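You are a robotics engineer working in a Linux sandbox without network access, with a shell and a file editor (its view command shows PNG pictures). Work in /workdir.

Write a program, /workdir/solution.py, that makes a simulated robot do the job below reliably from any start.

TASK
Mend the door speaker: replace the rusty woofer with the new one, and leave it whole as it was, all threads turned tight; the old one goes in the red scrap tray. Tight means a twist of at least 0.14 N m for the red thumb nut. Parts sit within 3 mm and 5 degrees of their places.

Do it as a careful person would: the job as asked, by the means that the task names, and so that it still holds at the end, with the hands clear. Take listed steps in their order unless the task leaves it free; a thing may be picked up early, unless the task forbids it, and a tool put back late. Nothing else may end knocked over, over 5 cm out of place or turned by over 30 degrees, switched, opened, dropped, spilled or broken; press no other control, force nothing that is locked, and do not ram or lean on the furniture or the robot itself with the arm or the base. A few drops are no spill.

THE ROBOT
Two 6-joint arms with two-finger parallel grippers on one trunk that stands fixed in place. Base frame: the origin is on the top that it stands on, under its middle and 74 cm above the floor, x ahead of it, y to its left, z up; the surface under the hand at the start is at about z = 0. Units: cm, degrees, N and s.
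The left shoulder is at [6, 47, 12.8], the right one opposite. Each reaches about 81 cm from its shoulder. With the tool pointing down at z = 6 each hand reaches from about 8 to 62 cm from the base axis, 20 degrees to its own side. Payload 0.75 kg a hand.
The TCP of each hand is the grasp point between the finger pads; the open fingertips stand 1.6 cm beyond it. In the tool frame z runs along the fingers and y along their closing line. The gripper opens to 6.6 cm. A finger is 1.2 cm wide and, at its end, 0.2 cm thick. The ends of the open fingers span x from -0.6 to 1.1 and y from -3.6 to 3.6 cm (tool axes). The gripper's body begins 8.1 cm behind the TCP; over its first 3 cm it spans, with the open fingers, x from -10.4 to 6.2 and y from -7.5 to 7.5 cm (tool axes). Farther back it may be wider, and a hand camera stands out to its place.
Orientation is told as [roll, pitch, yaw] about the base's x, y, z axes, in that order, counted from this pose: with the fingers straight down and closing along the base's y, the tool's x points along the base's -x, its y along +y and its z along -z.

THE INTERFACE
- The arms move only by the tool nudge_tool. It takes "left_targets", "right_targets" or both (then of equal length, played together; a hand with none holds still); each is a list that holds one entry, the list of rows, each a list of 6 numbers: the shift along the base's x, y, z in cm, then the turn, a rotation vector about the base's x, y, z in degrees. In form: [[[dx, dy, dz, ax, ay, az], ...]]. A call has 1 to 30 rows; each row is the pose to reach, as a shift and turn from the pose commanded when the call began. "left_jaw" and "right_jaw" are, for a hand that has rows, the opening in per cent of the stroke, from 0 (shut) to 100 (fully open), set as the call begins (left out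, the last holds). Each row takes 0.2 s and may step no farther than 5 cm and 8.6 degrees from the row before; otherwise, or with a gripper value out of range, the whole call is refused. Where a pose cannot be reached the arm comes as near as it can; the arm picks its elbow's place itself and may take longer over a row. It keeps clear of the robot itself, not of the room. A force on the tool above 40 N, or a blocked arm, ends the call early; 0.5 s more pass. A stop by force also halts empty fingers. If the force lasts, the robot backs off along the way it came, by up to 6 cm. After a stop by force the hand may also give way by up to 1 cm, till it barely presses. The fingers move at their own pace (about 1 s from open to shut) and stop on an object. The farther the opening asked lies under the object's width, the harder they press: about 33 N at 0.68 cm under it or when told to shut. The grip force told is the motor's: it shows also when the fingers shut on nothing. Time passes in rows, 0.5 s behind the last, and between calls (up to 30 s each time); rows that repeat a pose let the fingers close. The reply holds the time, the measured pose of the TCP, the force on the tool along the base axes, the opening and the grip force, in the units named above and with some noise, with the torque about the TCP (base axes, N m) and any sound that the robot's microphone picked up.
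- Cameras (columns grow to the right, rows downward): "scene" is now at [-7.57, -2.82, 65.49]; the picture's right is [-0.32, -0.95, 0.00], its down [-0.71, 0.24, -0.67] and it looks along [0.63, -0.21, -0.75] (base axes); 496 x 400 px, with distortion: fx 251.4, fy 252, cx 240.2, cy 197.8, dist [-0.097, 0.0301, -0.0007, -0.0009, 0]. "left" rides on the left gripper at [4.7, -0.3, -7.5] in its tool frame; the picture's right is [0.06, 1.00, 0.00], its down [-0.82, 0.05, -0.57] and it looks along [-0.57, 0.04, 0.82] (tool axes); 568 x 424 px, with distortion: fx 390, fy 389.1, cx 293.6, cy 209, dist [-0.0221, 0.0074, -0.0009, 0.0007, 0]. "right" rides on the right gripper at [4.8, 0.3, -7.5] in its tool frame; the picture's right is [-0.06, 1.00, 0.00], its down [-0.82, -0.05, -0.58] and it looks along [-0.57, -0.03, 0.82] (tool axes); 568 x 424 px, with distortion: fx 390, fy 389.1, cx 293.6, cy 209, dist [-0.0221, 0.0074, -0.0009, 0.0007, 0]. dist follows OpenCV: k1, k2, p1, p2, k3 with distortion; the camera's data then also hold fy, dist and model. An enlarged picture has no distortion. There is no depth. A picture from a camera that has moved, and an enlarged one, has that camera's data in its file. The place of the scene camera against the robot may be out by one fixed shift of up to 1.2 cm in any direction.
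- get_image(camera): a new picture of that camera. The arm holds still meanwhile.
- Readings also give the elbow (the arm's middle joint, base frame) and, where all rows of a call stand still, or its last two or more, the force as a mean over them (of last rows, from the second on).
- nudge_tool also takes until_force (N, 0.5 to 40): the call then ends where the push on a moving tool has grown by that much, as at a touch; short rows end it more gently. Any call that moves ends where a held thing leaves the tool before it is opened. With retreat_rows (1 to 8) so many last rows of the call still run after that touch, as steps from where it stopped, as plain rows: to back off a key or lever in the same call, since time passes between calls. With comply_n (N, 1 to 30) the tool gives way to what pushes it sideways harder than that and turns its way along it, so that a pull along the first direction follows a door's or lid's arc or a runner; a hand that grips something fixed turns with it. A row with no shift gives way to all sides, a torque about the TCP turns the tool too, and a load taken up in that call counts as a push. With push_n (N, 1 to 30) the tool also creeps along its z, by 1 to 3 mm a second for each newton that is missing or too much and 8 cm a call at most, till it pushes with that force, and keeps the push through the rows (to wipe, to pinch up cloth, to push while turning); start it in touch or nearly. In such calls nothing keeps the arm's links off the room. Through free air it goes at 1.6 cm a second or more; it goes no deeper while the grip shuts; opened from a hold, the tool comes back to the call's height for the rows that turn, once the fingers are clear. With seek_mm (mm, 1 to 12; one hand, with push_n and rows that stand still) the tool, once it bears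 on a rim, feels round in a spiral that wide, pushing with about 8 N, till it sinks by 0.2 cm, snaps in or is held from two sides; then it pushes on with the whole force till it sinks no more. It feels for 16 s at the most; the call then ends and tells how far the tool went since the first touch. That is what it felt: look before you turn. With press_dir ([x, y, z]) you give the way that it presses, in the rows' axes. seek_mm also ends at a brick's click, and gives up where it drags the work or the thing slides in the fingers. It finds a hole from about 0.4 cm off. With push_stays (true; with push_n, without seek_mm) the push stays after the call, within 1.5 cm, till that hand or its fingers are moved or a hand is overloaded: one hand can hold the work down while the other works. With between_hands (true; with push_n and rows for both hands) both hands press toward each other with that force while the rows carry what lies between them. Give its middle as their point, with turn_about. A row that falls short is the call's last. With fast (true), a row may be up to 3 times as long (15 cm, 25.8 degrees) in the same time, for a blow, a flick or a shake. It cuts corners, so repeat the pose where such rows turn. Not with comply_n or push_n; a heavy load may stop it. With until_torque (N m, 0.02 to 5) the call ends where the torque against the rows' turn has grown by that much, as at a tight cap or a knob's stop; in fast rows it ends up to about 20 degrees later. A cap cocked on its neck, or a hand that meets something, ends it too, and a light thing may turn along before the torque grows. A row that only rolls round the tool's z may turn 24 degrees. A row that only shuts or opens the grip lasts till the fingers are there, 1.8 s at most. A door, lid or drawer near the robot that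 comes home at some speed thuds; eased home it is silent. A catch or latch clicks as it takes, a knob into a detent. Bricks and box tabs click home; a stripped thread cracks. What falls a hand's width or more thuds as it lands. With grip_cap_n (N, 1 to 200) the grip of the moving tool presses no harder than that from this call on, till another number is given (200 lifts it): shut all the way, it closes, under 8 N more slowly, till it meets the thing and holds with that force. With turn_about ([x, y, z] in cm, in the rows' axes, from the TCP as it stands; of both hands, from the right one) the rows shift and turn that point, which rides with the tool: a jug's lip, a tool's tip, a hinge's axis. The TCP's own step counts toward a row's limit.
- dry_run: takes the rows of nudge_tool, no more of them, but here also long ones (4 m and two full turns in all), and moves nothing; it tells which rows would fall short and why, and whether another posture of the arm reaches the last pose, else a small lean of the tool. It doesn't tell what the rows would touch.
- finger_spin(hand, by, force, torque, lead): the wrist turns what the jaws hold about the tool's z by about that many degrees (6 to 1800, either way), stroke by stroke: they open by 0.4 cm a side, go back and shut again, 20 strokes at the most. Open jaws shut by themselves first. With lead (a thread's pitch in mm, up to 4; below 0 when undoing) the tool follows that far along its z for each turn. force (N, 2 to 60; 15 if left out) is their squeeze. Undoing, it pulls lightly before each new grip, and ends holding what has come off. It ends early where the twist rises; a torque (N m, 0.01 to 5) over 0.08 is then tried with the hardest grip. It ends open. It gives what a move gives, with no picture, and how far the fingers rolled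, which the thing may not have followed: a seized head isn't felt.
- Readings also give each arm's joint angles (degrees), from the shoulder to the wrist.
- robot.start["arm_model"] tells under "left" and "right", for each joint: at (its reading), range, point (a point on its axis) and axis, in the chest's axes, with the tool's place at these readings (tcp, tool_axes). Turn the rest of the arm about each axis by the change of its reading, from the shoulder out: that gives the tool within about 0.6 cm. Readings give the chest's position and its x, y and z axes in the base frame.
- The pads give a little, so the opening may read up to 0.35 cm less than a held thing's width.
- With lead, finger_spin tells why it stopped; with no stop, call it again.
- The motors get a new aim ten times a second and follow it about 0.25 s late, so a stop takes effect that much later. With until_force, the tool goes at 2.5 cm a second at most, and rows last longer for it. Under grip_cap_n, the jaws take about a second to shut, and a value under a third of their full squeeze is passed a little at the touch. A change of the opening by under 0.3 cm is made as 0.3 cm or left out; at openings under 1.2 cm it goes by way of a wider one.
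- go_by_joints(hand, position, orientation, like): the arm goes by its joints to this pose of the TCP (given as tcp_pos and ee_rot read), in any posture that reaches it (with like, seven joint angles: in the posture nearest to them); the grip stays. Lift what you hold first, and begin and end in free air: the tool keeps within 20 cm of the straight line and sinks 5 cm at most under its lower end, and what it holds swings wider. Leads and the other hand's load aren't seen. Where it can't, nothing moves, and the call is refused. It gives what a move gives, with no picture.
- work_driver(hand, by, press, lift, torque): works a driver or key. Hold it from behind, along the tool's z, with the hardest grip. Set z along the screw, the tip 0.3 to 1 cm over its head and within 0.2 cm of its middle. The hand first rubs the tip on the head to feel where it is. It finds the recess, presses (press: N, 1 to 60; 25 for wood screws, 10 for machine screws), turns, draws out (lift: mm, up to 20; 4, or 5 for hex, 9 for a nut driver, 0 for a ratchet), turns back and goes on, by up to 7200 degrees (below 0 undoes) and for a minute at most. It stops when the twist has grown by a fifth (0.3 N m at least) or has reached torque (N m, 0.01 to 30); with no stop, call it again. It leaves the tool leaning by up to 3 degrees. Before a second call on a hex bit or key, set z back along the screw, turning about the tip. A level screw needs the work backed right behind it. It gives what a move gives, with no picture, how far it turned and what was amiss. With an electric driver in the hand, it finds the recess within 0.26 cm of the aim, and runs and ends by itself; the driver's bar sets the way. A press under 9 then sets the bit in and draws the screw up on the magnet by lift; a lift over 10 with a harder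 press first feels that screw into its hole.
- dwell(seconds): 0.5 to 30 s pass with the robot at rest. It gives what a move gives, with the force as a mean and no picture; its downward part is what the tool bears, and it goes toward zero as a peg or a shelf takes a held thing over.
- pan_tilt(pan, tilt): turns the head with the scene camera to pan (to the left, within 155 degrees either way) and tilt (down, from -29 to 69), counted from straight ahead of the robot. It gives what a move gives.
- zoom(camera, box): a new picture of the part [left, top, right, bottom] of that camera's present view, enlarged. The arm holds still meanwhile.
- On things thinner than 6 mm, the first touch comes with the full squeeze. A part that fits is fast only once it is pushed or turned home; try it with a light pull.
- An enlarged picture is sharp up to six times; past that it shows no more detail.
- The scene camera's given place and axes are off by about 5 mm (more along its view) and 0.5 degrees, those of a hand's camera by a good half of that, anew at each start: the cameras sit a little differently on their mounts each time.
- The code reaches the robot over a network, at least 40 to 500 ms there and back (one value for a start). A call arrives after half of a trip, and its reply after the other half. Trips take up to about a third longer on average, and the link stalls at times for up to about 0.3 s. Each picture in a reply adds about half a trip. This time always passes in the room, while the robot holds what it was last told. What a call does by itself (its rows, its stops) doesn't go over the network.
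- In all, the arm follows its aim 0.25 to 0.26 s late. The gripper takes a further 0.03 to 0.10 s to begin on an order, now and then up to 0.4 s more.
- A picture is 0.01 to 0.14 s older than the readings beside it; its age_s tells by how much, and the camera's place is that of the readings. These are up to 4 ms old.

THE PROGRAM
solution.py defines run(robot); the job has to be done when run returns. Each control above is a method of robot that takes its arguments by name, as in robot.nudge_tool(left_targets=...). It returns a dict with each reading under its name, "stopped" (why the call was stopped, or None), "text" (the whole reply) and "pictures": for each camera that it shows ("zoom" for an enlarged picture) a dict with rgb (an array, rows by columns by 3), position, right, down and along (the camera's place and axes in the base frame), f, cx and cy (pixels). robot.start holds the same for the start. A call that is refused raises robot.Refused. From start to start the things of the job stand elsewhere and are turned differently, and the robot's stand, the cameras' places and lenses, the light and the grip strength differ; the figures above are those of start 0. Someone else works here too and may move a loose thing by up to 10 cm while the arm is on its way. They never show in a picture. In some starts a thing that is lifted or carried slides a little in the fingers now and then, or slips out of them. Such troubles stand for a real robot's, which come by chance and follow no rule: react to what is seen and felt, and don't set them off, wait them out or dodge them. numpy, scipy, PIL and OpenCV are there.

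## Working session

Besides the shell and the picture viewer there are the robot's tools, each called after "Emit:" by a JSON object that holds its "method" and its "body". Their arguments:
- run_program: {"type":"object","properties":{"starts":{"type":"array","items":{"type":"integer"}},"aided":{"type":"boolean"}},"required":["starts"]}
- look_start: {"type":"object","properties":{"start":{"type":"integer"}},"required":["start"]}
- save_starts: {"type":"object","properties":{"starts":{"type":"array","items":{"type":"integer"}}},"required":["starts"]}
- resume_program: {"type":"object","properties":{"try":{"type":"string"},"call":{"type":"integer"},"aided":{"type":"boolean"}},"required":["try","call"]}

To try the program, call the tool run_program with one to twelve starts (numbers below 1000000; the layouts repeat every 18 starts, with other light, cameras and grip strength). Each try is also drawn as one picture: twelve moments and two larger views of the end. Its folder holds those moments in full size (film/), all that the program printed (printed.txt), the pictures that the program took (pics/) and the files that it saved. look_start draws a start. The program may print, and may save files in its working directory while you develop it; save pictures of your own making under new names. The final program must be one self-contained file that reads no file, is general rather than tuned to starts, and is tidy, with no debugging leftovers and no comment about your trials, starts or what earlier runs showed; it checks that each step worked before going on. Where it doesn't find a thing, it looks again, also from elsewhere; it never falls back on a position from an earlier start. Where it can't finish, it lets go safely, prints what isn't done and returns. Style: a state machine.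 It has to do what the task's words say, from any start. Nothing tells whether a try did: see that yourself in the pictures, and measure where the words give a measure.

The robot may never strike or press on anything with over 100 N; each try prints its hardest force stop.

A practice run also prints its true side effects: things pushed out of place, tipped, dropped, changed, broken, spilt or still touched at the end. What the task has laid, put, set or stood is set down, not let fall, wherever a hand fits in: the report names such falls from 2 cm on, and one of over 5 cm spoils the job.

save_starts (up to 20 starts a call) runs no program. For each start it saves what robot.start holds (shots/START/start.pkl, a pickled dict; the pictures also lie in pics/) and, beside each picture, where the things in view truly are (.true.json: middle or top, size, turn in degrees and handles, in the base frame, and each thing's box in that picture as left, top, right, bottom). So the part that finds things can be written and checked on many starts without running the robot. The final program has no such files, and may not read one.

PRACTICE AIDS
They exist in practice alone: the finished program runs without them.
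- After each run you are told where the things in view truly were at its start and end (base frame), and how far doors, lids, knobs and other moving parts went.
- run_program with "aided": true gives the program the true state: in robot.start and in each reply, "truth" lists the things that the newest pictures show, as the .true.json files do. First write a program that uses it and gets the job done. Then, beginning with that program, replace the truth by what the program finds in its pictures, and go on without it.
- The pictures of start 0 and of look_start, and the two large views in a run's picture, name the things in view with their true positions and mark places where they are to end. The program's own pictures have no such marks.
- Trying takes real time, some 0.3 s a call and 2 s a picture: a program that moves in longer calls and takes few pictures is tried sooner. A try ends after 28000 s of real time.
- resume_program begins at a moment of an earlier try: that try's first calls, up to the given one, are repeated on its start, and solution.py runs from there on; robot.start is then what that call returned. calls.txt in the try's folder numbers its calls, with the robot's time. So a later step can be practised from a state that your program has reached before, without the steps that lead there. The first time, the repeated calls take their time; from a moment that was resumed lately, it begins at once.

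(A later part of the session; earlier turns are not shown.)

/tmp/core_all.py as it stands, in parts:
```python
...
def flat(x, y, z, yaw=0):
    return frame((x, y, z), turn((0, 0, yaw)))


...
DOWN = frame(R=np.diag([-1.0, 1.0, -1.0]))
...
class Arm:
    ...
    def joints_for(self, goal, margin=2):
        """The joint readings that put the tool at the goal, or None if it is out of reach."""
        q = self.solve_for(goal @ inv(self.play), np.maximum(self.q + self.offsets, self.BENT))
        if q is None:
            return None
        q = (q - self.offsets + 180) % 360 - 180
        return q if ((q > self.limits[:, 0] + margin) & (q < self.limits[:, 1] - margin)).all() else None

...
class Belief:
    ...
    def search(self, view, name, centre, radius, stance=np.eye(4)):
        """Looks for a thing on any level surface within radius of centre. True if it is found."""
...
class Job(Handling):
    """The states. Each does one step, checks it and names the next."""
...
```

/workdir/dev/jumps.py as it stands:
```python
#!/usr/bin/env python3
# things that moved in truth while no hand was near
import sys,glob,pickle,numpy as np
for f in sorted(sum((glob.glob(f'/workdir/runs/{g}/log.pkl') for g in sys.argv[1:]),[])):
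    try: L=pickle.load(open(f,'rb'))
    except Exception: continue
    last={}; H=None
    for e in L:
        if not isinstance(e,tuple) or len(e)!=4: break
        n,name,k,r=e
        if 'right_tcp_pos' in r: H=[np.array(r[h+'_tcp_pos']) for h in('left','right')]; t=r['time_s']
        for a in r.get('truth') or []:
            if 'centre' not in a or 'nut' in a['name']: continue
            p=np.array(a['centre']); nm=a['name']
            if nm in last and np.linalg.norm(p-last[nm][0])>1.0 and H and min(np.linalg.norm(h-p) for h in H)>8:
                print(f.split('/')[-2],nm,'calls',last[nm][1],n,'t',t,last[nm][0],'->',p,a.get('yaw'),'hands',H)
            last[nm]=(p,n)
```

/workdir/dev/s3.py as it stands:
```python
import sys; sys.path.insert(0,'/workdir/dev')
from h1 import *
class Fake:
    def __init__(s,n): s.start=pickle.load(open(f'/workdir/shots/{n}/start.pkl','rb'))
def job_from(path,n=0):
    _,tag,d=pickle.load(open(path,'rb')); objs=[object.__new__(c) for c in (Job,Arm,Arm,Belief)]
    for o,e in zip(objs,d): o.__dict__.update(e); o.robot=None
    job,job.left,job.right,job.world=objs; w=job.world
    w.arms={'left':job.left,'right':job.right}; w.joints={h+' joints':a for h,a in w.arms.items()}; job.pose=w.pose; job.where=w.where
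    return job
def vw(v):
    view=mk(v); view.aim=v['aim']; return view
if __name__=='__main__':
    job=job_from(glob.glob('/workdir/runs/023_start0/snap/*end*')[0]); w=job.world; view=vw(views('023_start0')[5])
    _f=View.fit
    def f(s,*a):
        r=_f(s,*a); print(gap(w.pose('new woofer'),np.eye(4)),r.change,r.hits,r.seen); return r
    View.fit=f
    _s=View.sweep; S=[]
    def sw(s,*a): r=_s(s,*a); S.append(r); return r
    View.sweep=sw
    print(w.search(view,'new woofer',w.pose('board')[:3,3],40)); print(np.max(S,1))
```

View /tmp/m.png

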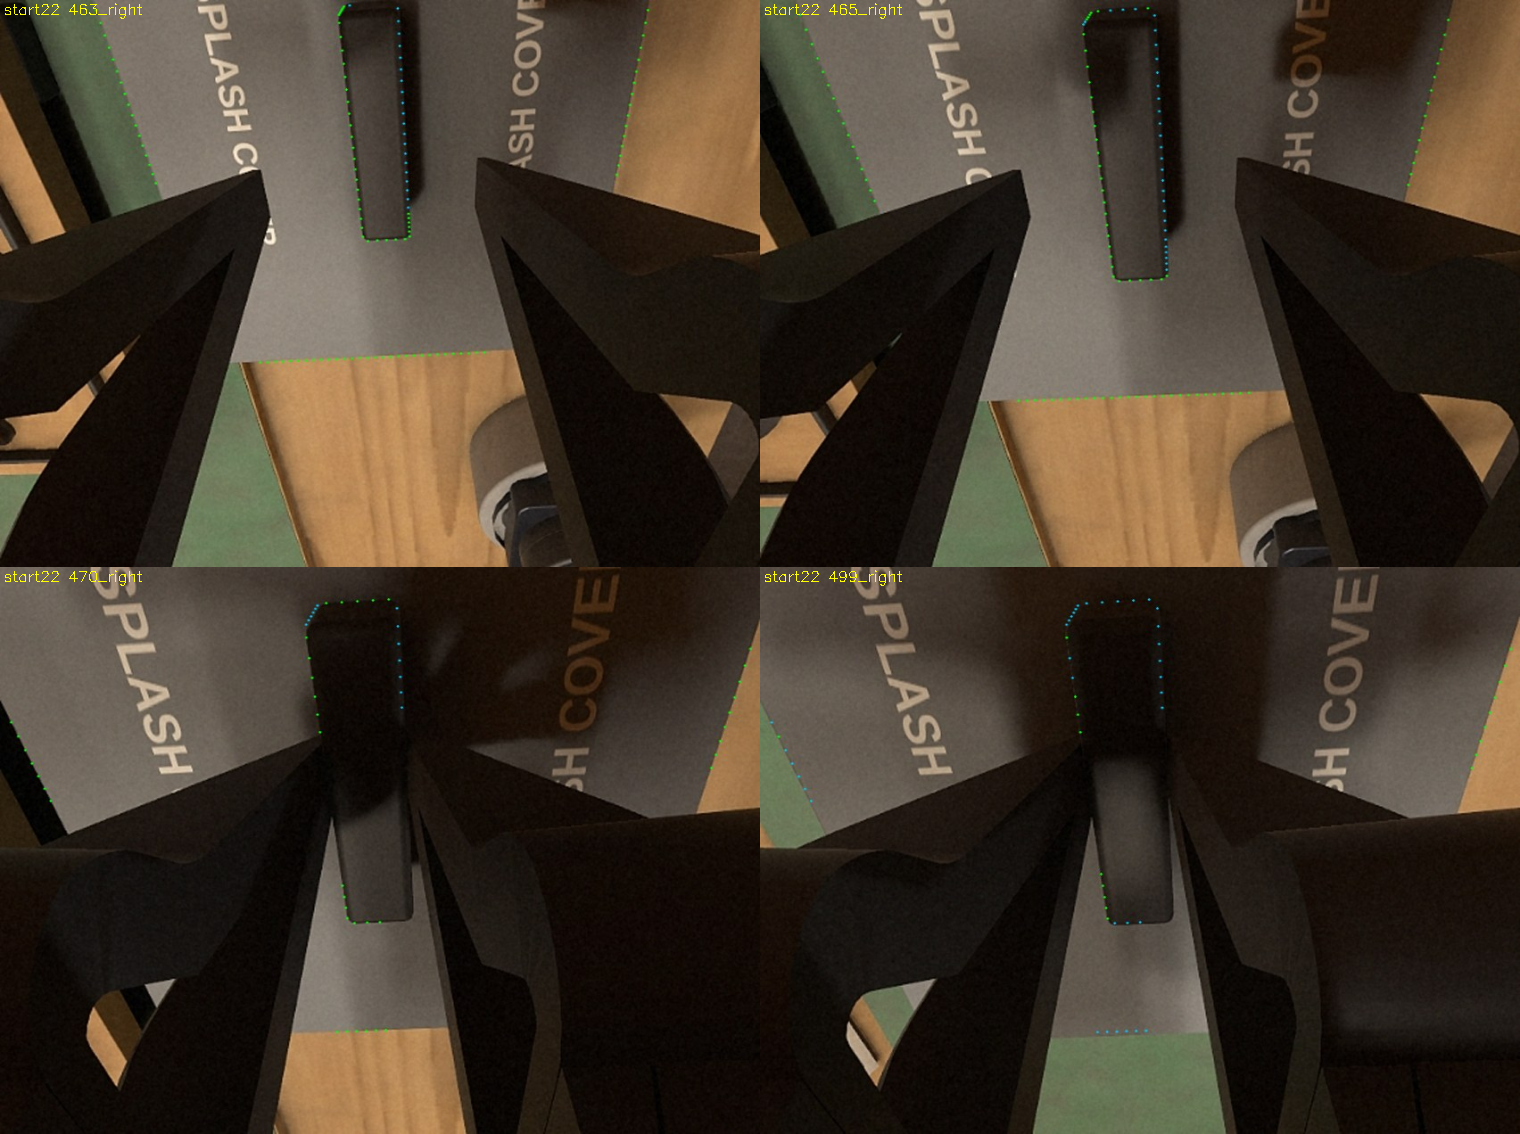

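```bash
cd /workdir && python3 dev/jumps.py '030_*' | cut -c1-220; sed -n '/^=== fetch/,/^=== uncover/p' runs/030_start26/out.txt | grep -v "stops so far: [0-9]*\(, the hardest at [0-9]* N\)\?$" | grep -v "^ *miss" | sed "s/np.float64//g; s/  */ /g" | cut -c1-230 | sed -n '10,36p'; echo; sed -n '/^=== fetch/,/^=== uncover/p' runs/030_start17/out.txt | grep -v "stops so far: [0-9]*\(, the hardest at [0-9]* N\)\?$" | grep -v "^ *miss" | sed "s/np.float64//g; s/  */ /g" | cut -c1-200 | head -14
```

```text
030_start17 new woofer calls 35 36 t 68.7 [37.2  8.1  3.6] -> [30.6 11.3  3.6] 112.0 hands [array([36.92,  7.41, 10.57]), array([ 26.86, -43.01,  29.22])]
030_start22 speaker baffle calls 621 622 t 982.7 [ 28.6 -16.3   3.5] -> [ 28.5 -16.4   8.5] -88.0 hands [array([26.97, 42.17, 28.99]), array([ 29.36, -16.71,  17.08])]
030_start22 speaker baffle calls 622 623 t 986.2 [ 28.5 -16.4   8.5] -> [ 14.8 -16.1  10.1] -89.0 hands [array([26.97, 42.17, 28.99]), array([ 15.68, -16.78,  18.55])]
030_start22 speaker baffle calls 623 624 t 989.2 [ 14.8 -16.1  10.1] -> [  9.3 -16.4   2.9] -88.0 hands [array([26.97, 42.17, 28.99]), array([  9.85, -17.04,  11.35])]
030_start24 grey splash cover calls 261 262 t 453.2 [ 13.5 -22.4   3.8] -> [ 12.8 -17.2   3.8] -90.0 hands [array([26.89, 41.34, 28.53]), array([19.52, -7.71, 11.2 ])]
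030_start26 new woofer calls 47 48 t 79.9 [31.5 10.2  4.8] -> [31.3 10.2  3.6] 20.0 hands [array([30.9 , 10.4 , 12.46]), array([ 26.65, -42.7 ,  28.91])]
 42 t72.0 nudge_ l {'rows': 2, 'to': [-0.03, -0.1, -0.13, -0.6, -0.22, 0.3]} p [31.63, 10.65, 5.84] [-2.7, 0.4, -70.5] F [1.3, -1.1, 3.1] Tz -0.08 w 6.6 0.1 
 43 t73.0 nudge_ l {'rows': 2, 'to': [-0.11, 0.02, 0.0, 0.11, 0.2, -0.58]} p [31.51, 10.68, 5.61] [-2.7, 0.5, -70.6] F [3.0, -3.2, 3.7] Tz -0.03 w 6.6 0.1 
 44 t74.0 nudge_ l {'rows': 2, 'to': [0.35, -0.1, 0.3, -0.42, -0.17, 0.24]} p [31.52, 10.58, 5.71] [-3.0, 0.3, -70.7] F [-6.9, 8.2, 0.4] Tz -0.01 w 6.6 0.0 
 45 t75.3 nudge_ l {'rows': 2, 'to': [0.0, 0.0, 0.0, 0.0, 0.0, 0.0], 'left_jaw': 0.0} p [31.58, 10.61, 5.77] [-2.9, 0.3, -70.7] F [-5.9, 8.1, 0.2] Tz -0.02 w 5.44 33.1 
 46 t76.9 nudge_ l {'rows': 5, 'to': [0.08, -0.11, 3.39, -1.93, -1.43, -0.13]} p [31.47, 10.73, 6.97] [-3.1, 0.7, -70.8] F [0.2, -1.8, -11.1] Tz 0.0 w 5.44 33.2 
 see 47 left new woofer: ok 169/200 d[-0.01 0.01 0.04 0.35 -0. 0.1 ] 170/200 d[-0.01 0.02 0.04 0.37 -0. 0.09] -> left hand [ 0.01 -0. 4.42 0.05 0.07 89.85]
 see 47 left board: NO 0/0 d[0. 0. 0. 0. 0. 0.] 0/0 d[0. 0. 0. 0. 0. 0.] -> [ 35.75 -9.53 -0.01 0.02 -0. -89.81]
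 48 t79.9 nudge_ l {'rows': 6, 'to': [-0.9, -0.11, 4.68, -0.02, 0.24, 2.13]} p [30.9, 10.4, 12.46] [-2.9, -0.5, -68.7] F [2.8, -4.1, 2.4] Tz 0.01 w 0.0 24.3 stopped in row 6 (left hand): the held thing left the tool; the commanded
 > stopped in row 6 (left hand): the held thing left the tool; the commanded pose is now the measured one
SETBACK fetch Trouble('stopped in row 6 (left hand): the held thing left the tool; the commanded pose is now the measured one') call 48
=== recover call 48 t 79.9 offsets [-0.04 -0.32 0.21 1.5 -1.07 2.47] [ 1.48 -0.41 0.85 -2.78 -2.04 2.17]
 49 t80.7 nudge_ l {'rows': 1, 'to': [0.0, 0.0, 0.0, 0.0, 0.0, 0.0]} p [30.9, 10.41, 12.44] [-2.9, -0.5, -68.7] F [3.3, -5.4, 3.1] Tz -0.04 w 0.0 24.4 
 50 t81.8 nudge_ l {'rows': 2, 'to': [0.0, 0.0, 0.0, 0.0, 0.0, 0.0], 'left_jaw': 18.18181818181818} p [30.92, 10.43, 12.44] [-2.7, -0.4, -68.7] F [-0.4, 2.5, -1.3] Tz 0.0 w 1.19 0.1 
 51 t84.0 nudge_ l {'rows': 8, 'to': [-0.08, 0.15, 5.05, -0.99, -0.78, -0.39]} p [30.85, 10.46, 16.22] [-2.9, -0.1, -68.8] F [0.4, -1.4, -5.6] Tz 0.02 w 1.19 0.1 
 52 t85.0 nudge_ l {'rows': 2, 'to': [-0.02, 0.02, 0.41, -0.01, -0.01, 0.14]} p [30.84, 10.5, 16.6] [-2.9, -0.2, -68.7] F [0.4, -0.2, -5.6] Tz -0.05 w 1.19 0.0 
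 53 t90.2 nudge_ l {'rows': 23, 'to': [-4.55, 31.39, 11.14, 1.78, 3.17, 67.53]} p [26.5, 41.81, 29.17] [-2.3, 2.1, -1.5] F [2.6, -1.5, -3.8] Tz 0.02 w 1.19 0.1 
 see 55 scene new woofer: ok 312/324 d[-0.18 -0.15 0.03 -0. -0.03 2.87] -> [ 31.16 10.27 1.19 -0.01 -0.01 -159.96]
SEARCH 55 scene new woofer True [ 31.16 10.27 1.19 -0.01 -0.01 -159.96]
=== fetch call 56 t 90.2 offsets [-0.04 -0.32 0.22 1.5 -1.07 2.48] [ 1.48 -0.4 0.84 -2.78 -2.04 2.16]
 57 t98.4 nudge_ l {'rows': 24, 'to': [5.06, -31.71, -18.68, -0.51, -0.59, -68.69], 'left_jaw': 99.99999999999999} p [31.21, 10.58, 10.65] [-2.9, 1.1, -69.6] F [-4.4, 8.2, 0.1] Tz 0.03 w 6.6 0.1 
 see 58 left new woofer: ok 257/273 d[-0.07 0. 0.01 0.04 0.01 0.2 ] -> [ 31.21 10.29 1.19 -0. -0.01 -159.86]
 see 58 left board: ok 24/24 d[-0. -0.01 -0.02 -0.02 0.02 -0.03] -> [ 35.75 -9.53 -0.01 0.02 -0. -89.83]
 59 t100.2 nudge_ l {'rows': 5, 'to': [0.02, 0.41, -2.58, 0.19, 0.3, 0.24]} p [31.28, 10.67, 8.49] [-2.7, 0.5, -69.9] F [1.1, -1.6, 3.2] Tz -0.04 w 6.6 0.0 
 see 60 left new woofer: ok 216/243 d[-0.01 -0.01 0.02 0.03 0.04 0.03] 219/243 d[-0.01 -0.02 0.02 0.04 0.03 0.04] -> [ 31.22 10.29 1.19 0. -0.01 -159.83]
 see 60 left board: ok 16/16 d[ 0. -0.01 -0. -0.01 0.01 -0.01] -> [ 35.75 -9.54 -0.01 0.01 -0. -89.83]
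 61 t102.2 nudge_ l {'rows': 5, 'to': [0.0, 0.0, -2.52, 0.24, 0.29, 0.78]} p [31.34, 10.74, 5.9] [-3.0, 1.1, -69.3] F [1.5, -1.2, 4.2] Tz -0.04 w 6.6 0.0 
 62 t103.1 nudge_ l {'rows': 2, 'to': [-0.12, -0.1, -0.16, -0.08, -0.3, -0.35]} p [31.36, 10.7, 5.74] [-3.0, 1.0, -69.3] F [1.9, -1.4, 4.6] Tz -0.03 w 6.6 0.1 

=== fetch call 35 t 63.7 offsets [-0.81 -0.97 0.57 4.04 -1.93 1.33] [-0.39 0.86 -0.86 -1.23 2.79 4.46]
 36 t68.7 nudge_ l {'rows': 16, 'to': [18.12, 9.85, -12.89, 0.74, 2.04, 56.73], 'left_jaw': 99.99999999999999} p [36.92, 7.41, 10.57] [-2.5, 0.4, 21.1] F [-3.7, 2.8, 1.6] Tz -0.02 w 6.59 0.0 
 see 37 left new woofer: NO 13/268 d[-0.02 -0.13 -0.01 -0.06 0.02 0.1 ] 17/253 d[ 0.44 1.08 0.05 0.01 -0.02 6.23] -> [ 37.17 8.29 1.2 -0.01 0. -64.21]
 see 37 left board: ok 37/37 d[-0.06 -0.15 -0.08 -0.03 0.06 -0.06] -> [ 30.83 -14.6 -0. -0. -0. -89.79]
SETBACK fetch Lost('the new woofer is not where it was') call 37
=== recover call 37 t 68.7 offsets [-0.82 -1.01 0.61 4.05 -1.92 1.3 ] [-0.41 1.01 -1.18 -1.21 2.96 4.51]
 38 t70.2 nudge_ l {'rows': 1, 'to': [-0.05, -0.16, 0.84, -0.77, -0.49, -0.37]} p [36.93, 7.41, 10.57] [-2.5, 0.4, 21.1] F [0.5, -0.9, -1.4] Tz 0.02 w 6.59 0.1 
 39 t71.3 nudge_ l {'rows': 2, 'to': [0.0, 0.0, 0.0, 0.0, 0.0, 0.0], 'left_jaw': 100.0} p [36.93, 7.4, 10.57] [-2.6, 0.4, 21.1] F [0.8, -0.7, -0.5] Tz 0.04 w 6.59 0.0 
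 40 t73.5 nudge_ l {'rows': 7, 'to': [-0.08, 0.09, 5.28, -1.2, -0.94, -0.14]} p [36.91, 7.36, 14.7] [-2.7, 0.5, 21.0] F [1.1, -0.5, -5.5] Tz -0.02 w 6.59 0.1 
 41 t79.2 nudge_ l {'rows': 25, 'to': [-9.87, 34.07, 11.97, 4.35, -3.17, -25.98]} p [27.36, 41.34, 28.53] [-1.7, -2.5, -5.0] F [2.3, -2.1, -3.7] Tz 0.01 w 6.59 0.0 
 see 43 scene new woofer: ok 300/315 d[ 0.17 -0.18 0.04 -0. 0.03 0.91] -> [ 30.52 11.5 1.2 -0. 0. -67.56]
SEARCH 43 scene new woofer True [ 30.52 11.5 1.2 -0. 0. -67.56]
=== fetch call 44 t 79.2 offsets [-0.82 -1.01 0.61 4.05 -1.92 1.29] [-0.41 1.01 -1.18 -1.21 2.95 4.51]
 45 t88.0 nudge_ l {'rows': 24, 'to': [3.25, -31.08, -18.07, -2.57, 4.04, 23.01], 'left_jaw': 99.99999999999999} p [30.27, 10.72, 10.75] [-3.2, 0.3, 17.7] F [-5.0, 7.4, 0.3] Tz -0.04 w 6.59 0.1 
```

```bash
cd /workdir && cat > dev/slides.py <<'E'
#!/usr/bin/env python3
# changes of a held thing's believed pose in the hand, per run
import sys,glob,re,numpy as np
for f in sorted(sum((glob.glob(f'/workdir/runs/{g}/out.txt') for g in sys.argv[1:]),[])):
    out=[]; state=''; last={}
    for l in open(f):
        if l.startswith('==='): state=l.split()[1]
        if l.startswith('SETBACK'): out.append('!'+l.split()[1]+':'+re.sub(r'.*\(.(.*?).\).*',r'\1',l.strip())[:60])
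        m=re.match(r'\s*see (\d+) \w+ ([a-z ]+): ok .*-> (\w+) hand \[([^]]*)\]',l)
        if m:
            z=float(m[4].split()[2]); nom={'cover':7.9,'nut':2.5,'woofer':4.4}[m[2].split()[-1]]
            ref=last.get(m[2],nom)
            if abs(z-ref)>0.27: out.append(f'{state}@{m[1]} {m[2]} {z-ref:+.2f}')
            last={m[2]:z}
        elif re.match(r'\s*see \d+ \w+ ([a-z ]+): ok',l): last.pop(re.match(r'\s*see \d+ \w+ ([a-z ]+): ok',l)[1],None)
    print(f.split('/')[-2],'; '.join(out))
E
python3 dev/slides.py '028_*' '029_*' '030_*' | cut -c1-260
```

```text
028_start1 
028_start2 !survey:eft han; !calibrate:row 1 steps farther than a row can; nothing moved; !survey:row 1 steps farther than a row can; nothing moved; !survey:row 1 steps farther than a row can; nothing moved; !survey:row 1 steps farther than a row can; nothing 
028_start3 fetch@45 new woofer +0.33; uncover@81 cover -0.37; !close:he readings are from after the sto
029_start10 undo@215 left nut +0.36
029_start11 uncover@80 cover -0.30; close@470 cover +0.45
029_start12 fetch@47 new woofer +0.41; seat@271 new woofer +0.45
029_start13 
029_start14 uncover@82 cover -0.41; park_cover@84 cover +0.32
029_start15 uncover@87 cover -0.47; park_cover@89 cover +0.47; !close:the cover does not go onto its seat; close@580 cover +0.39
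029_start2 
029_start4 uncover@76 cover -0.42; park_cover@78 cover +0.42
029_start5 
029_start6 
029_start8 fetch@56 new woofer +0.43; uncover@87 cover -0.38; park_cover@89 cover +0.31; scrap@266 rusty woofer +0.61; !seat:the new woofer does not go down on the baffle
029_start9 uncover@77 cover -0.44; park_cover@79 cover +0.33
030_start16 
030_start17 !fetch:the new woofer is not where it was; park_cover@94 cover +0.40; scrap@243 rusty woofer +0.39
030_start18 
030_start19 
030_start20 uncover@86 cover -0.45; park_cover@88 cover +0.44
030_start21 uncover@82 cover -0.41; park_cover@84 cover +0.36
030_start22 !close:the cover is not where it was; !recover:the cover is not where it was; !recover:the cover is not where it was; !close:the cover is not where it was; !close:the cover does not snap home; !close:the cover does not snap home; !close:the cover i
030_start23 uncover@77 cover -0.47; park_cover@79 cover +0.46; close@447 cover +0.55
030_start24 uncover@80 cover -0.40; park_cover@82 cover +0.31
030_start25 undo@152 right nut +0.29; scrap@254 rusty woofer +0.29
030_start26 !fetch:eft han; uncover@105 cover -0.28
030_start27 seat@276 new woofer +0.36
```

```bash
cd /workdir && cat > dev/shares.py <<'E'
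#!/usr/bin/env python3
# match shares by state, camera and thing
import sys,glob,re,numpy as np,collections
D=collections.defaultdict(list)
for f in sorted(sum((glob.glob(f'/workdir/runs/{g}/out.txt') for g in sys.argv[1:]),[])):
    state=''
    for l in open(f):
        if l.startswith('==='): state=l.split()[1]
        m=re.match(r'\s*see (\d+) (\w+) ([a-z ]+): (ok|NO)',l)
        if m and m[3]!='board':
            fr=[(int(a),int(b)) for a,b in re.findall(r'(\d+)/(\d+)',l)]
            if max(b for a,b in fr)>0: D[state,m[2],m[3].replace('right nut','nut').replace('left nut','nut'),'held' if re.search(r'-> \w+ hand',l) else ''].append((max(a/max(b,1) for a,b in fr),fr[0][1]))
for k,v in D.items():
    v=np.array(v)
    if v[:,0].min()<0.72: print(k,len(v),np.percentile(v[:,0],[0,5,50]).round(2),'pts',np.percentile(v[:,1],[0,50]))
E
python3 dev/shares.py '029_*' '030_*'; python3 - <<'E'
import sys; sys.path.insert(0,'/workdir/dev')
from s3 import *
job=Job(Fake(0)); a=job.left
for z in (5.6,8,10.6,12,17):
    print(z,max(r for r in np.arange(40,70,0.25) if a.joints_for(flat(6+r*0.7071,47-r*0.7071,z,-45)@DOWN) is not None), min(r for r in np.arange(2,40,0.25) if a.joints_for(flat(6+r*0.7071,47-r*0.7071,z,-45)@DOWN) is not None))
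E
```

```text
('calibrate', 'right', 'new woofer', '') 49 [0.   0.32 0.94] pts [  9. 111.]
('calibrate', 'left', 'left hand', '') 48 [0.7  0.79 0.89] pts [163. 168.]
('fetch', 'left', 'new woofer', '') 75 [0.07 0.84 0.94] pts [236. 269.]
('uncover', 'scene', 'baffle', '') 24 [0.67 0.68 0.75] pts [284. 395.]
('park_cover', 'right', 'cover', '') 24 [0.7  0.71 0.82] pts [123. 126.]
('undo', 'right', 'baffle', '') 480 [0.72 0.77 0.82] pts [205.  331.5]
('scrap', 'right', 'rusty woofer', 'held') 96 [0.61 0.78 0.89] pts [ 78. 190.]
('scrap', 'right', 'rusty woofer', '') 24 [0.59 0.61 0.7 ] pts [80. 80.]
('seat', 'right', 'new woofer', '') 48 [0.72 0.79 0.91] pts [228.  259.5]
('start_nut', 'right', 'baffle', '') 242 [0.63 0.75 0.86] pts [111. 269.]
('tighten', 'right', 'baffle', '') 290 [0.68 0.74 0.83] pts [217.  289.5]
('close', 'right', 'cover', '') 52 [0.62 0.65 0.8 ] pts [105. 121.]
('close', 'right', 'cover', 'held') 78 [0.53 0.57 0.66] pts [51.  58.5]
('inspect', 'scene', 'baffle', '') 23 [0.71 0.72 0.96] pts [583. 601.]
('inspect', 'scene', 'tray', '') 23 [0.56 0.61 0.69] pts [242. 242.]
('recover', 'right', 'cover', 'held') 4 [0.54 0.54 0.57] pts [57. 57.]
5.6 58.5 2.0
8 58.0 2.0
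10.6 57.25 2.0
12 56.75 2.0
17 55.0 2.0
```

```bash
cd /workdir && wc -l src/* && cat src/f_job.py
```

```text
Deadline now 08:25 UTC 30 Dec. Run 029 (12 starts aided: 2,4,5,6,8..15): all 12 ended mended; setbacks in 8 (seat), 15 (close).
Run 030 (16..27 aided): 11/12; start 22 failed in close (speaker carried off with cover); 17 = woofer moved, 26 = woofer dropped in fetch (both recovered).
   77 src/a_geometry.py
  130 src/b_shapes.py
  154 src/c_vision.py
  207 src/d_arm.py
  231 src/e_belief.py
  346 src/f_job.py
  292 src/g_job.py
 1437 total


# ---------------------------------------------------------------- handling

NUTS = ('right nut', 'left nut')
SEATS = {'cover': flat(0, 0, BAFFLE_TOP),
         'rusty woofer': flat(0, 0, BAFFLE_TOP),
         'new woofer': flat(0, 0, BAFFLE_TOP),
         'right nut': flat(STUD, 0, BAFFLE_TOP + FLANGE),
         'left nut': flat(-STUD, 0, BAFFLE_TOP + FLANGE)}
NUDGED = lying(0.6, 4)
TAKEN = np.array([0.15, 0.15, 0.12, 1.5, 1.5, 1.5])
SLIPPED = np.array([0.4, 0.4, 0.4, 6, 6, 4])
LIFTED = np.array([0.4, 0.4, 0.3, 1, 2, 2])
TIGHT = 0.24              # N m, well over the 0.14 asked for, as the reading is rough
WRIST = 165               # the last joint's swing to either side

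Grip = namedtuple('Grip', 'height yaw opening width')


def grip_for(name):
    """The TCP's height and turn on a thing, the opening to come with, and the width then held."""
    if name == 'cover':
        return Grip(7.9, 0, 4.0, 1.35)
    return Grip(2.5, 0, 3.2, 2.05) if name in NUTS else Grip(4.4, 90, 6.6, 5.4)


class Lost(Trouble):
    """A thing is not where it was believed to be."""

    def __init__(self, name):
        super().__init__(f'the {name} is not where it was')
        self.name = name


class Handling:
    """Looking at, taking, carrying and setting down the things of the job."""

    def __init__(self, robot):
        self.robot = robot
        self.left, self.right = Arm(robot, 'left'), Arm(robot, 'right')
        self.world = Belief(robot, {'left': self.left, 'right': self.right})
        self.pose, self.where = self.world.pose, self.world.where
        self.tight, self.missing, self.view = set(), None, None

    def held(self, arm):
        return next((name for name in self.world.known() if self.world.parent[name] == arm.hand), None)

    def dropped(self, arm):
        """The thing that has just slipped out of a hand, if any."""
        name = self.held(arm)
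        if name and (arm.width < grip_for(name).width - 0.9 or arm.squeeze < 5):
            self.world.hand_over(name, None, SLIPPED)
            return name
        return None

    def check_hold(self, arm):
        name = self.dropped(arm)
        if name:
            raise Lost(name)

    def go(self, arm, goal, **options):
        arm.move(goal, **options)
        self.check_hold(arm)

    def hop(self, arm, goal, **options):
        """Goes over what lies on the way, no higher than needed."""
        world, here, load = self.world, arm.tool(), self.held(arm)
        way, q, change = goal[:3, 3] - here[:3, 3], arm.q + arm.offsets, arm.change_for(goal)
        if norm(way[:2]) > 1.5 or np.abs(change[3:]).max() > 25:
            steps = np.linspace(0, 1, 31)
            poses = [frame(here[:3, 3] + t * way, arm.chain(q + t * change)[0][:3, :3]) for t in steps]
            body = put(inv(here), world.corners(load)) if load else np.c_[disc(4.5, n=12), np.full(12, FINGERTIP)]
            swept = np.vstack([body @ T[:3, :3].T for T in poses[::5]])
            spots, tops = np.array([T[:3, 3] for T in poses]), np.zeros(len(steps))
            for name in set(world.known()) - {load}:
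                near = world.distance(name, spots, rim(swept)) < 1.5
                tops[near] = np.maximum(tops[near], world.corners(name)[:, 2].max())
            needed = np.maximum(tops - swept[:, 2].min() + (1.3 if load else 2.0), spots[:, 2])
            for i in crest(needed):
                if needed[i] > spots[i, 2] + 0.3:
                    self.go(arm, raised(poses[i], needed[i] - spots[i, 2]), **options)
        self.go(arm, goal, **options)

    def retire(self, arm):
        """Takes an arm aside, where it hides nothing and is out of the other's way."""
        x, y, z = arm.shoulder
        aside = flat(x + 21, y - 5 * np.sign(y), z + 16) @ DOWN
        if arm.q[2] < arm.STRETCHED:
            arm.fold(aside)
        elif norm(gap(aside, arm.tool())[:3]) > 4:
            self.hop(arm, aside)

    def far(self, name):
        return norm((self.where(name) - self.right.shoulder)[:2]) > 58

    def vantage(self, arm, point, yaw, height):
        """An upright tool pose, within reach, from which the hand's camera looks at the point."""
        goal = flat(*point, yaw) @ flat(4.75 - 0.6 * (height + 7.5), 0, height) @ DOWN
        while norm(goal[:2, 3] - arm.shoulder[:2]) > 30 and arm.joints_for(goal, 12) is None:
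            goal[:2, 3] += unit(arm.shoulder[:2] - goal[:2, 3])
        return goal

    def look(self, arm, *names):
        """Takes a picture with the hand's camera; True if the first of the things shows."""
        self.view = self.world.picture(arm.side)
        return [self.world.see(self.view, name, SLIPPED if name == self.held(arm) else NUDGED) for name in names][0]

    def verify(self, arm, *names):
        if not self.look(arm, *names):
            raise Lost(names[0])

    def close_up(self, name, half):
        return self.world.picture('scene', self.where(name), half)

    def glance(self):
        """Keeps track of the big loose things, which someone else may move."""
        world, view = self.world, self.world.picture('scene')
        for name in ('baffle', 'tray', 'cover', 'new woofer', 'rusty woofer'):
            if world.parent[name] is None and world.glimpse(view, name, NUDGED) is None:
                near = self.close_up(name, 26)
                if world.glimpse(near, name, NUDGED) is None:
                    world.search(near, name, self.where(name), 11)

    def find(self, name, near, radius):
        """Looks for a thing round a point, then patch by patch over the table, from the head and from a free hand."""
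        world = self.world
        if world.search(world.picture('scene', near, radius + 6), name, near, radius):
            return
        patches = put(self.pose('board'), [(x, y, 0) for x in range(-28, 29, 14) for y in (-20, -7, 7)])
        for spot in (near, *sorted(patches, key=lambda patch: norm(patch - near))):
            arm = self.right if spot[1] < 5 else self.left
            if world.search(world.picture('scene', spot, 16), name, spot, 10):
                return
            if not self.held(self.right) and not self.held(self.left):
                self.hop(arm, self.vantage(arm, (*spot[:2], 2), self.bearing(arm, spot), 22))
                found = world.search(world.picture(arm.side), name, spot, 10)
                self.retire(arm)
                if found:
                    return
        raise Trouble(f'the {name} is not to be seen')

    def free_spot(self, name, yaw, near, arms):
        """The pose nearest to a point where a thing stands level and clear of all else, within the arms' reach."""
        world, board = self.world, self.pose('board')
        outline = rim(put(flat(0, 0, 0, yaw), CORNERS[name]))
        spots = np.array([(x, y, 0.0) for x in np.arange(6, board[0, 3] + 6, 0.5) for y in np.arange(-45, 30, 0.5)])
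        on_board = world.distance('board', (spots[:, None, :2] + outline).reshape(-1, 2)).reshape(len(spots), -1)
        on_board = on_board.max(1) < -0.4
        free = on_board | (world.distance('board', spots, outline) > 1.0)
        for other in set(world.known()) - {name, 'board'}:
            free &= world.distance(other, spots, outline) > 1.8
        for foot, radius in ((np.zeros(3), 7), (self.left.shoulder, 12), (self.right.shoulder, 12)):
            free &= outside((disc(radius, *foot[:2])[:, None] - outline).reshape(-1, 2), spots) > 0
        cost = 0.3 * norm(spots[:, :2] - near[:2], axis=1)
        for arm in arms:
            reach = norm(spots[:, :2] - arm.shoulder[:2], axis=1)
            free &= (reach > 24) & (reach < 57)
            cost += (reach - 50).clip(0) ** 2 / 4
        if not free.any():
            raise Trouble(f'there is no room for the {name}')
        best = np.where(free, cost, np.inf).argmin()
        return flat(*spots[best, :2], board[2, 3] + BOARD_TOP * on_board[best], yaw)

    @staticmethod
    def bearing(arm, point):
        """The yaw of an upright hand over a point with its last joint at zero."""
        return np.degrees(np.arctan2(point[1] - arm.shoulder[1], point[0] - arm.shoulder[0]))

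    def grip_on(self, arm, name, wrist=0):
        """The tool's pose in a thing's frame: of the turns that suit it, the one with the last joint nearest to wrist."""
        grip = grip_for(name)
        off = self.bearing(arm, self.where(name)) - wrist - yaw_of(self.pose(name)) - grip.yaw
        return flat(0, 0, grip.height, grip.yaw + (off if name in NUTS else 180 * round(off / 180))) @ DOWN

    def reach_for(self, arm, name, grip, *also):
        """Brings the open fingers round a thing, looking at it on the way down."""
        lead = self.world.parent[name] or name
        self.hop(arm, raised(self.pose(name) @ grip, 5), jaw=grip_for(name).opening)
        for height in (2.4, 0):
            self.verify(arm, lead, *also)
            goal = raised(self.pose(name) @ grip, height)
            if norm(gap(goal, arm.tool())[:2]) > 0.35:
                arm.settle(raised(goal, arm.tool()[2, 3] - goal[2, 3]), 0.2, 3)
            arm.move(raised(goal, 0.25), speed=5)
        arm.settle(goal, 0.08)

    def pinch(self, arm, name):
        grip = grip_for(name)
        if abs(arm.jaws(0) - grip.width) > 0.4:
            arm.jaws(grip.opening)
            self.go(arm, raised(arm.tool(), 5))
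            raise Lost(name)

    def grasp(self, arm, name):
        """Shuts the fingers; the thing rides with the hand from then on."""
        self.pinch(arm, name)
        self.world.hand_over(name, arm.hand, TAKEN)

    def take(self, arm, name, lift, *also, wrist=0):
        """Picks a thing up, unless the hand has it already, and looks how it sits in the fingers."""
        if self.held(arm) != name:
            self.reach_for(arm, name, self.grip_on(arm, name, wrist), *also)
            self.grasp(arm, name)
            self.go(arm, raised(arm.tool(), lift), speed=3)
        self.verify(arm, name, *also)

    def bring(self, arm, pose):
        """The tool's pose that puts what it holds at this pose."""
        return pose @ inv(self.world.rest[self.held(arm)])

    def release(self, arm, pose, parent=None):
        """Opens the fingers on a thing that stands level near this pose, and draws the hand up."""
        name = self.held(arm)
        here = self.pose(name)
        self.world.place(name, None, flat(*here[:2, 3], pose[2, 3], yaw_of(here)), lying(0.3, 2))
        if parent:
            self.world.hand_over(name, parent, lying(0.2, 1.5))
        arm.relax()
        arm.jaws(min(arm.width + 0.5, 6.6))
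        arm.jaws(grip_for(name).opening)
        self.go(arm, raised(arm.tool(), 4.5), speed=6)

    def carry(self, arm, pose):
        """Takes what the hand holds to this pose; a nut that stays on the baffle goes straight, to stay low."""
        goal = self.bring(arm, pose)
        near = self.held(arm) in NUTS and norm(gap(goal, arm.tool())[:2]) < 6
        (self.go if near else self.hop)(arm, goal, speed=8)

    def set_down(self, arm, pose, ground='board', parent=None):
        """Carries what the hand holds to a free spot and stands it there."""
        name = self.held(arm)
        self.carry(arm, raised(pose, 1.8 if name in NUTS else 1.3))
        self.verify(arm, name, ground)
        self.go(arm, self.bring(arm, raised(pose, 0.3)), speed=3)
        self.go(arm, self.bring(arm, raised(pose, -0.2)), speed=2)
        self.release(arm, pose, parent)
        self.verify(arm, name)

    def gained(self, name, view):
        """How far a held thing shows above its seat, even if the baffle has come along with it."""
        self.world.see(view, name, SLIPPED)
        baffle = self.world.glimpse(view, 'baffle', LIFTED)
        return 0 if baffle is None else (inv(baffle @ SEATS[name]) @ self.pose(name))[2, 3]

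    def put_back(self, name, low):
        """Lowers a thing that has not come off the baffle, and lets go of it."""
        self.right.move(low, speed=2)
        self.release(self.right, self.seat_of(name), 'baffle')
        raise Trouble(f'the {name} does not come off')

    def seat_of(self, name):
        """Where a thing belongs on the baffle; a nut keeps its turn."""
        seat = self.pose('baffle') @ SEATS[name]
        return seat @ flat(0, 0, 0, yaw_of(inv(seat) @ self.pose(name))) if name in NUTS else seat

    def height(self, name):
        return (inv(self.seat_of(name)) @ self.pose(name))[2, 3]

    def over(self, name, height):
        """The right hand's pose that holds a thing so high over its seat."""
        return self.bring(self.right, raised(self.seat_of(name), height))

    def tap(self, name, tip):
        """Lowers a held thing towards its seat; True if it gets past what stands so high over that."""
        right = self.right
        right.settle(right.swung(self.over(name, tip), 0.35), 0.05, 4)
        right.sink(self.height(name) - tip + 0.45)
        if self.height(name) < tip - 0.05:
            right.sink(self.height(name) - tip + 0.8)
        return self.height(name) < tip - 0.3

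    def compare(self, name):
        """Sees a held thing and the baffle in one picture; the cover hides the baffle from the hand."""
        self.verify(self.right, name)
        view = self.close_up('baffle', 15) if name == 'cover' else self.view
        self.world.loosen('baffle', lying(0.05, 0.3))
        if name == 'cover':
            self.world.see(view, name, SLIPPED)
        if not self.world.see(view, 'baffle', NUDGED):
            raise Lost('baffle')

    def lower_onto(self, name, tip):
        """Lines a held thing up with its seat and lowers it past the studs or lip, which stand so high over that."""
        self.carry(self.right, raised(self.seat_of(name), tip + 0.8))
        for _ in range(12):
            self.go(self.right, self.over(name, tip + 0.5), speed=2)
            self.compare(name)
            if self.tap(name, tip):
                self.compare(name)
                if self.height(name) < tip - 0.3 and tilt_of(inv(self.seat_of(name)) @ self.pose(name)) < 3:
                    return
        raise Trouble(f'the {name} does not go onto its seat')

    def centre(self, nut, within):
        """Brings the open fingers round a nut as they are turned; True if they are about there."""
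        right = self.right
        goal = flat(*put(self.pose(nut), (0, 0, grip_for(nut).height)), yaw_of(right.tool() @ DOWN)) @ DOWN
        right.settle(goal, within, 6)
        return norm(gap(goal, right.tool())[:3] * (1, 1, 0.4)) < within + 0.1

    def regrip(self, nut, wrist):
        """Takes a nut on its stud anew, with the last joint at this angle."""
        right = self.right
        right.jaws(grip_for(nut).opening)
        if self.centre(nut, 0.2):
            right.roll(wrist - right.q[5])
            self.world.loosen('baffle', lying(0.05, 0.3))
            self.verify(right, 'baffle')
            if self.centre(nut, 0.1):
                return self.pinch(right, nut)
        raise Trouble(f'the fingers do not get round the {nut}')

    def advance(self, nut, angle):
        height = np.clip(self.height(nut) - angle / 360 * PITCH, 0, THREAD)
        self.world.place(nut, 'baffle', raised(SEATS[nut], height), (0.02, 0.02, 0.1, 0, 0, 0))

    def screw(self, nut, wrist, **options):
        """Turns the gripped nut until the last joint is at this angle; True if the twist stops it sooner."""
        right, before = self.right, self.right.q[5]
        through = right.roll(wrist - before, (before - wrist) / 360 * PITCH, **options)
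        self.advance(nut, right.q[5] - before)
        return not through

    def draw_tight(self, nut, friction):
        """Turns the gripped nut on by steps; True once the twist, less the wrist's friction, is high enough."""
        right, twists = self.right, [0, 0]
        right.relax()
        while right.q[5] < WRIST:
            step = 3 if max(twists[-2:]) > 0.08 else 15
            right.follow([right.command @ flat(0, 0, 0, step)])
            self.advance(nut, step)
            twists.append(right.torque - friction)
            if np.mean(twists[-3:]) > TIGHT:
                return True
        return False


def crest(heights):
    """The indices at which a string, drawn taut over the heights, bends; with both ends."""
    bends = [0]
    while bends[-1] < len(heights) - 1:
        i = bends[-1]
        slopes = (heights[i + 1:] - heights[i]) / np.arange(1, len(heights) - i)
        bends.append(i + 1 + np.flatnonzero(slopes > slopes.max() - 1e-3)[-1])
    return bends
```

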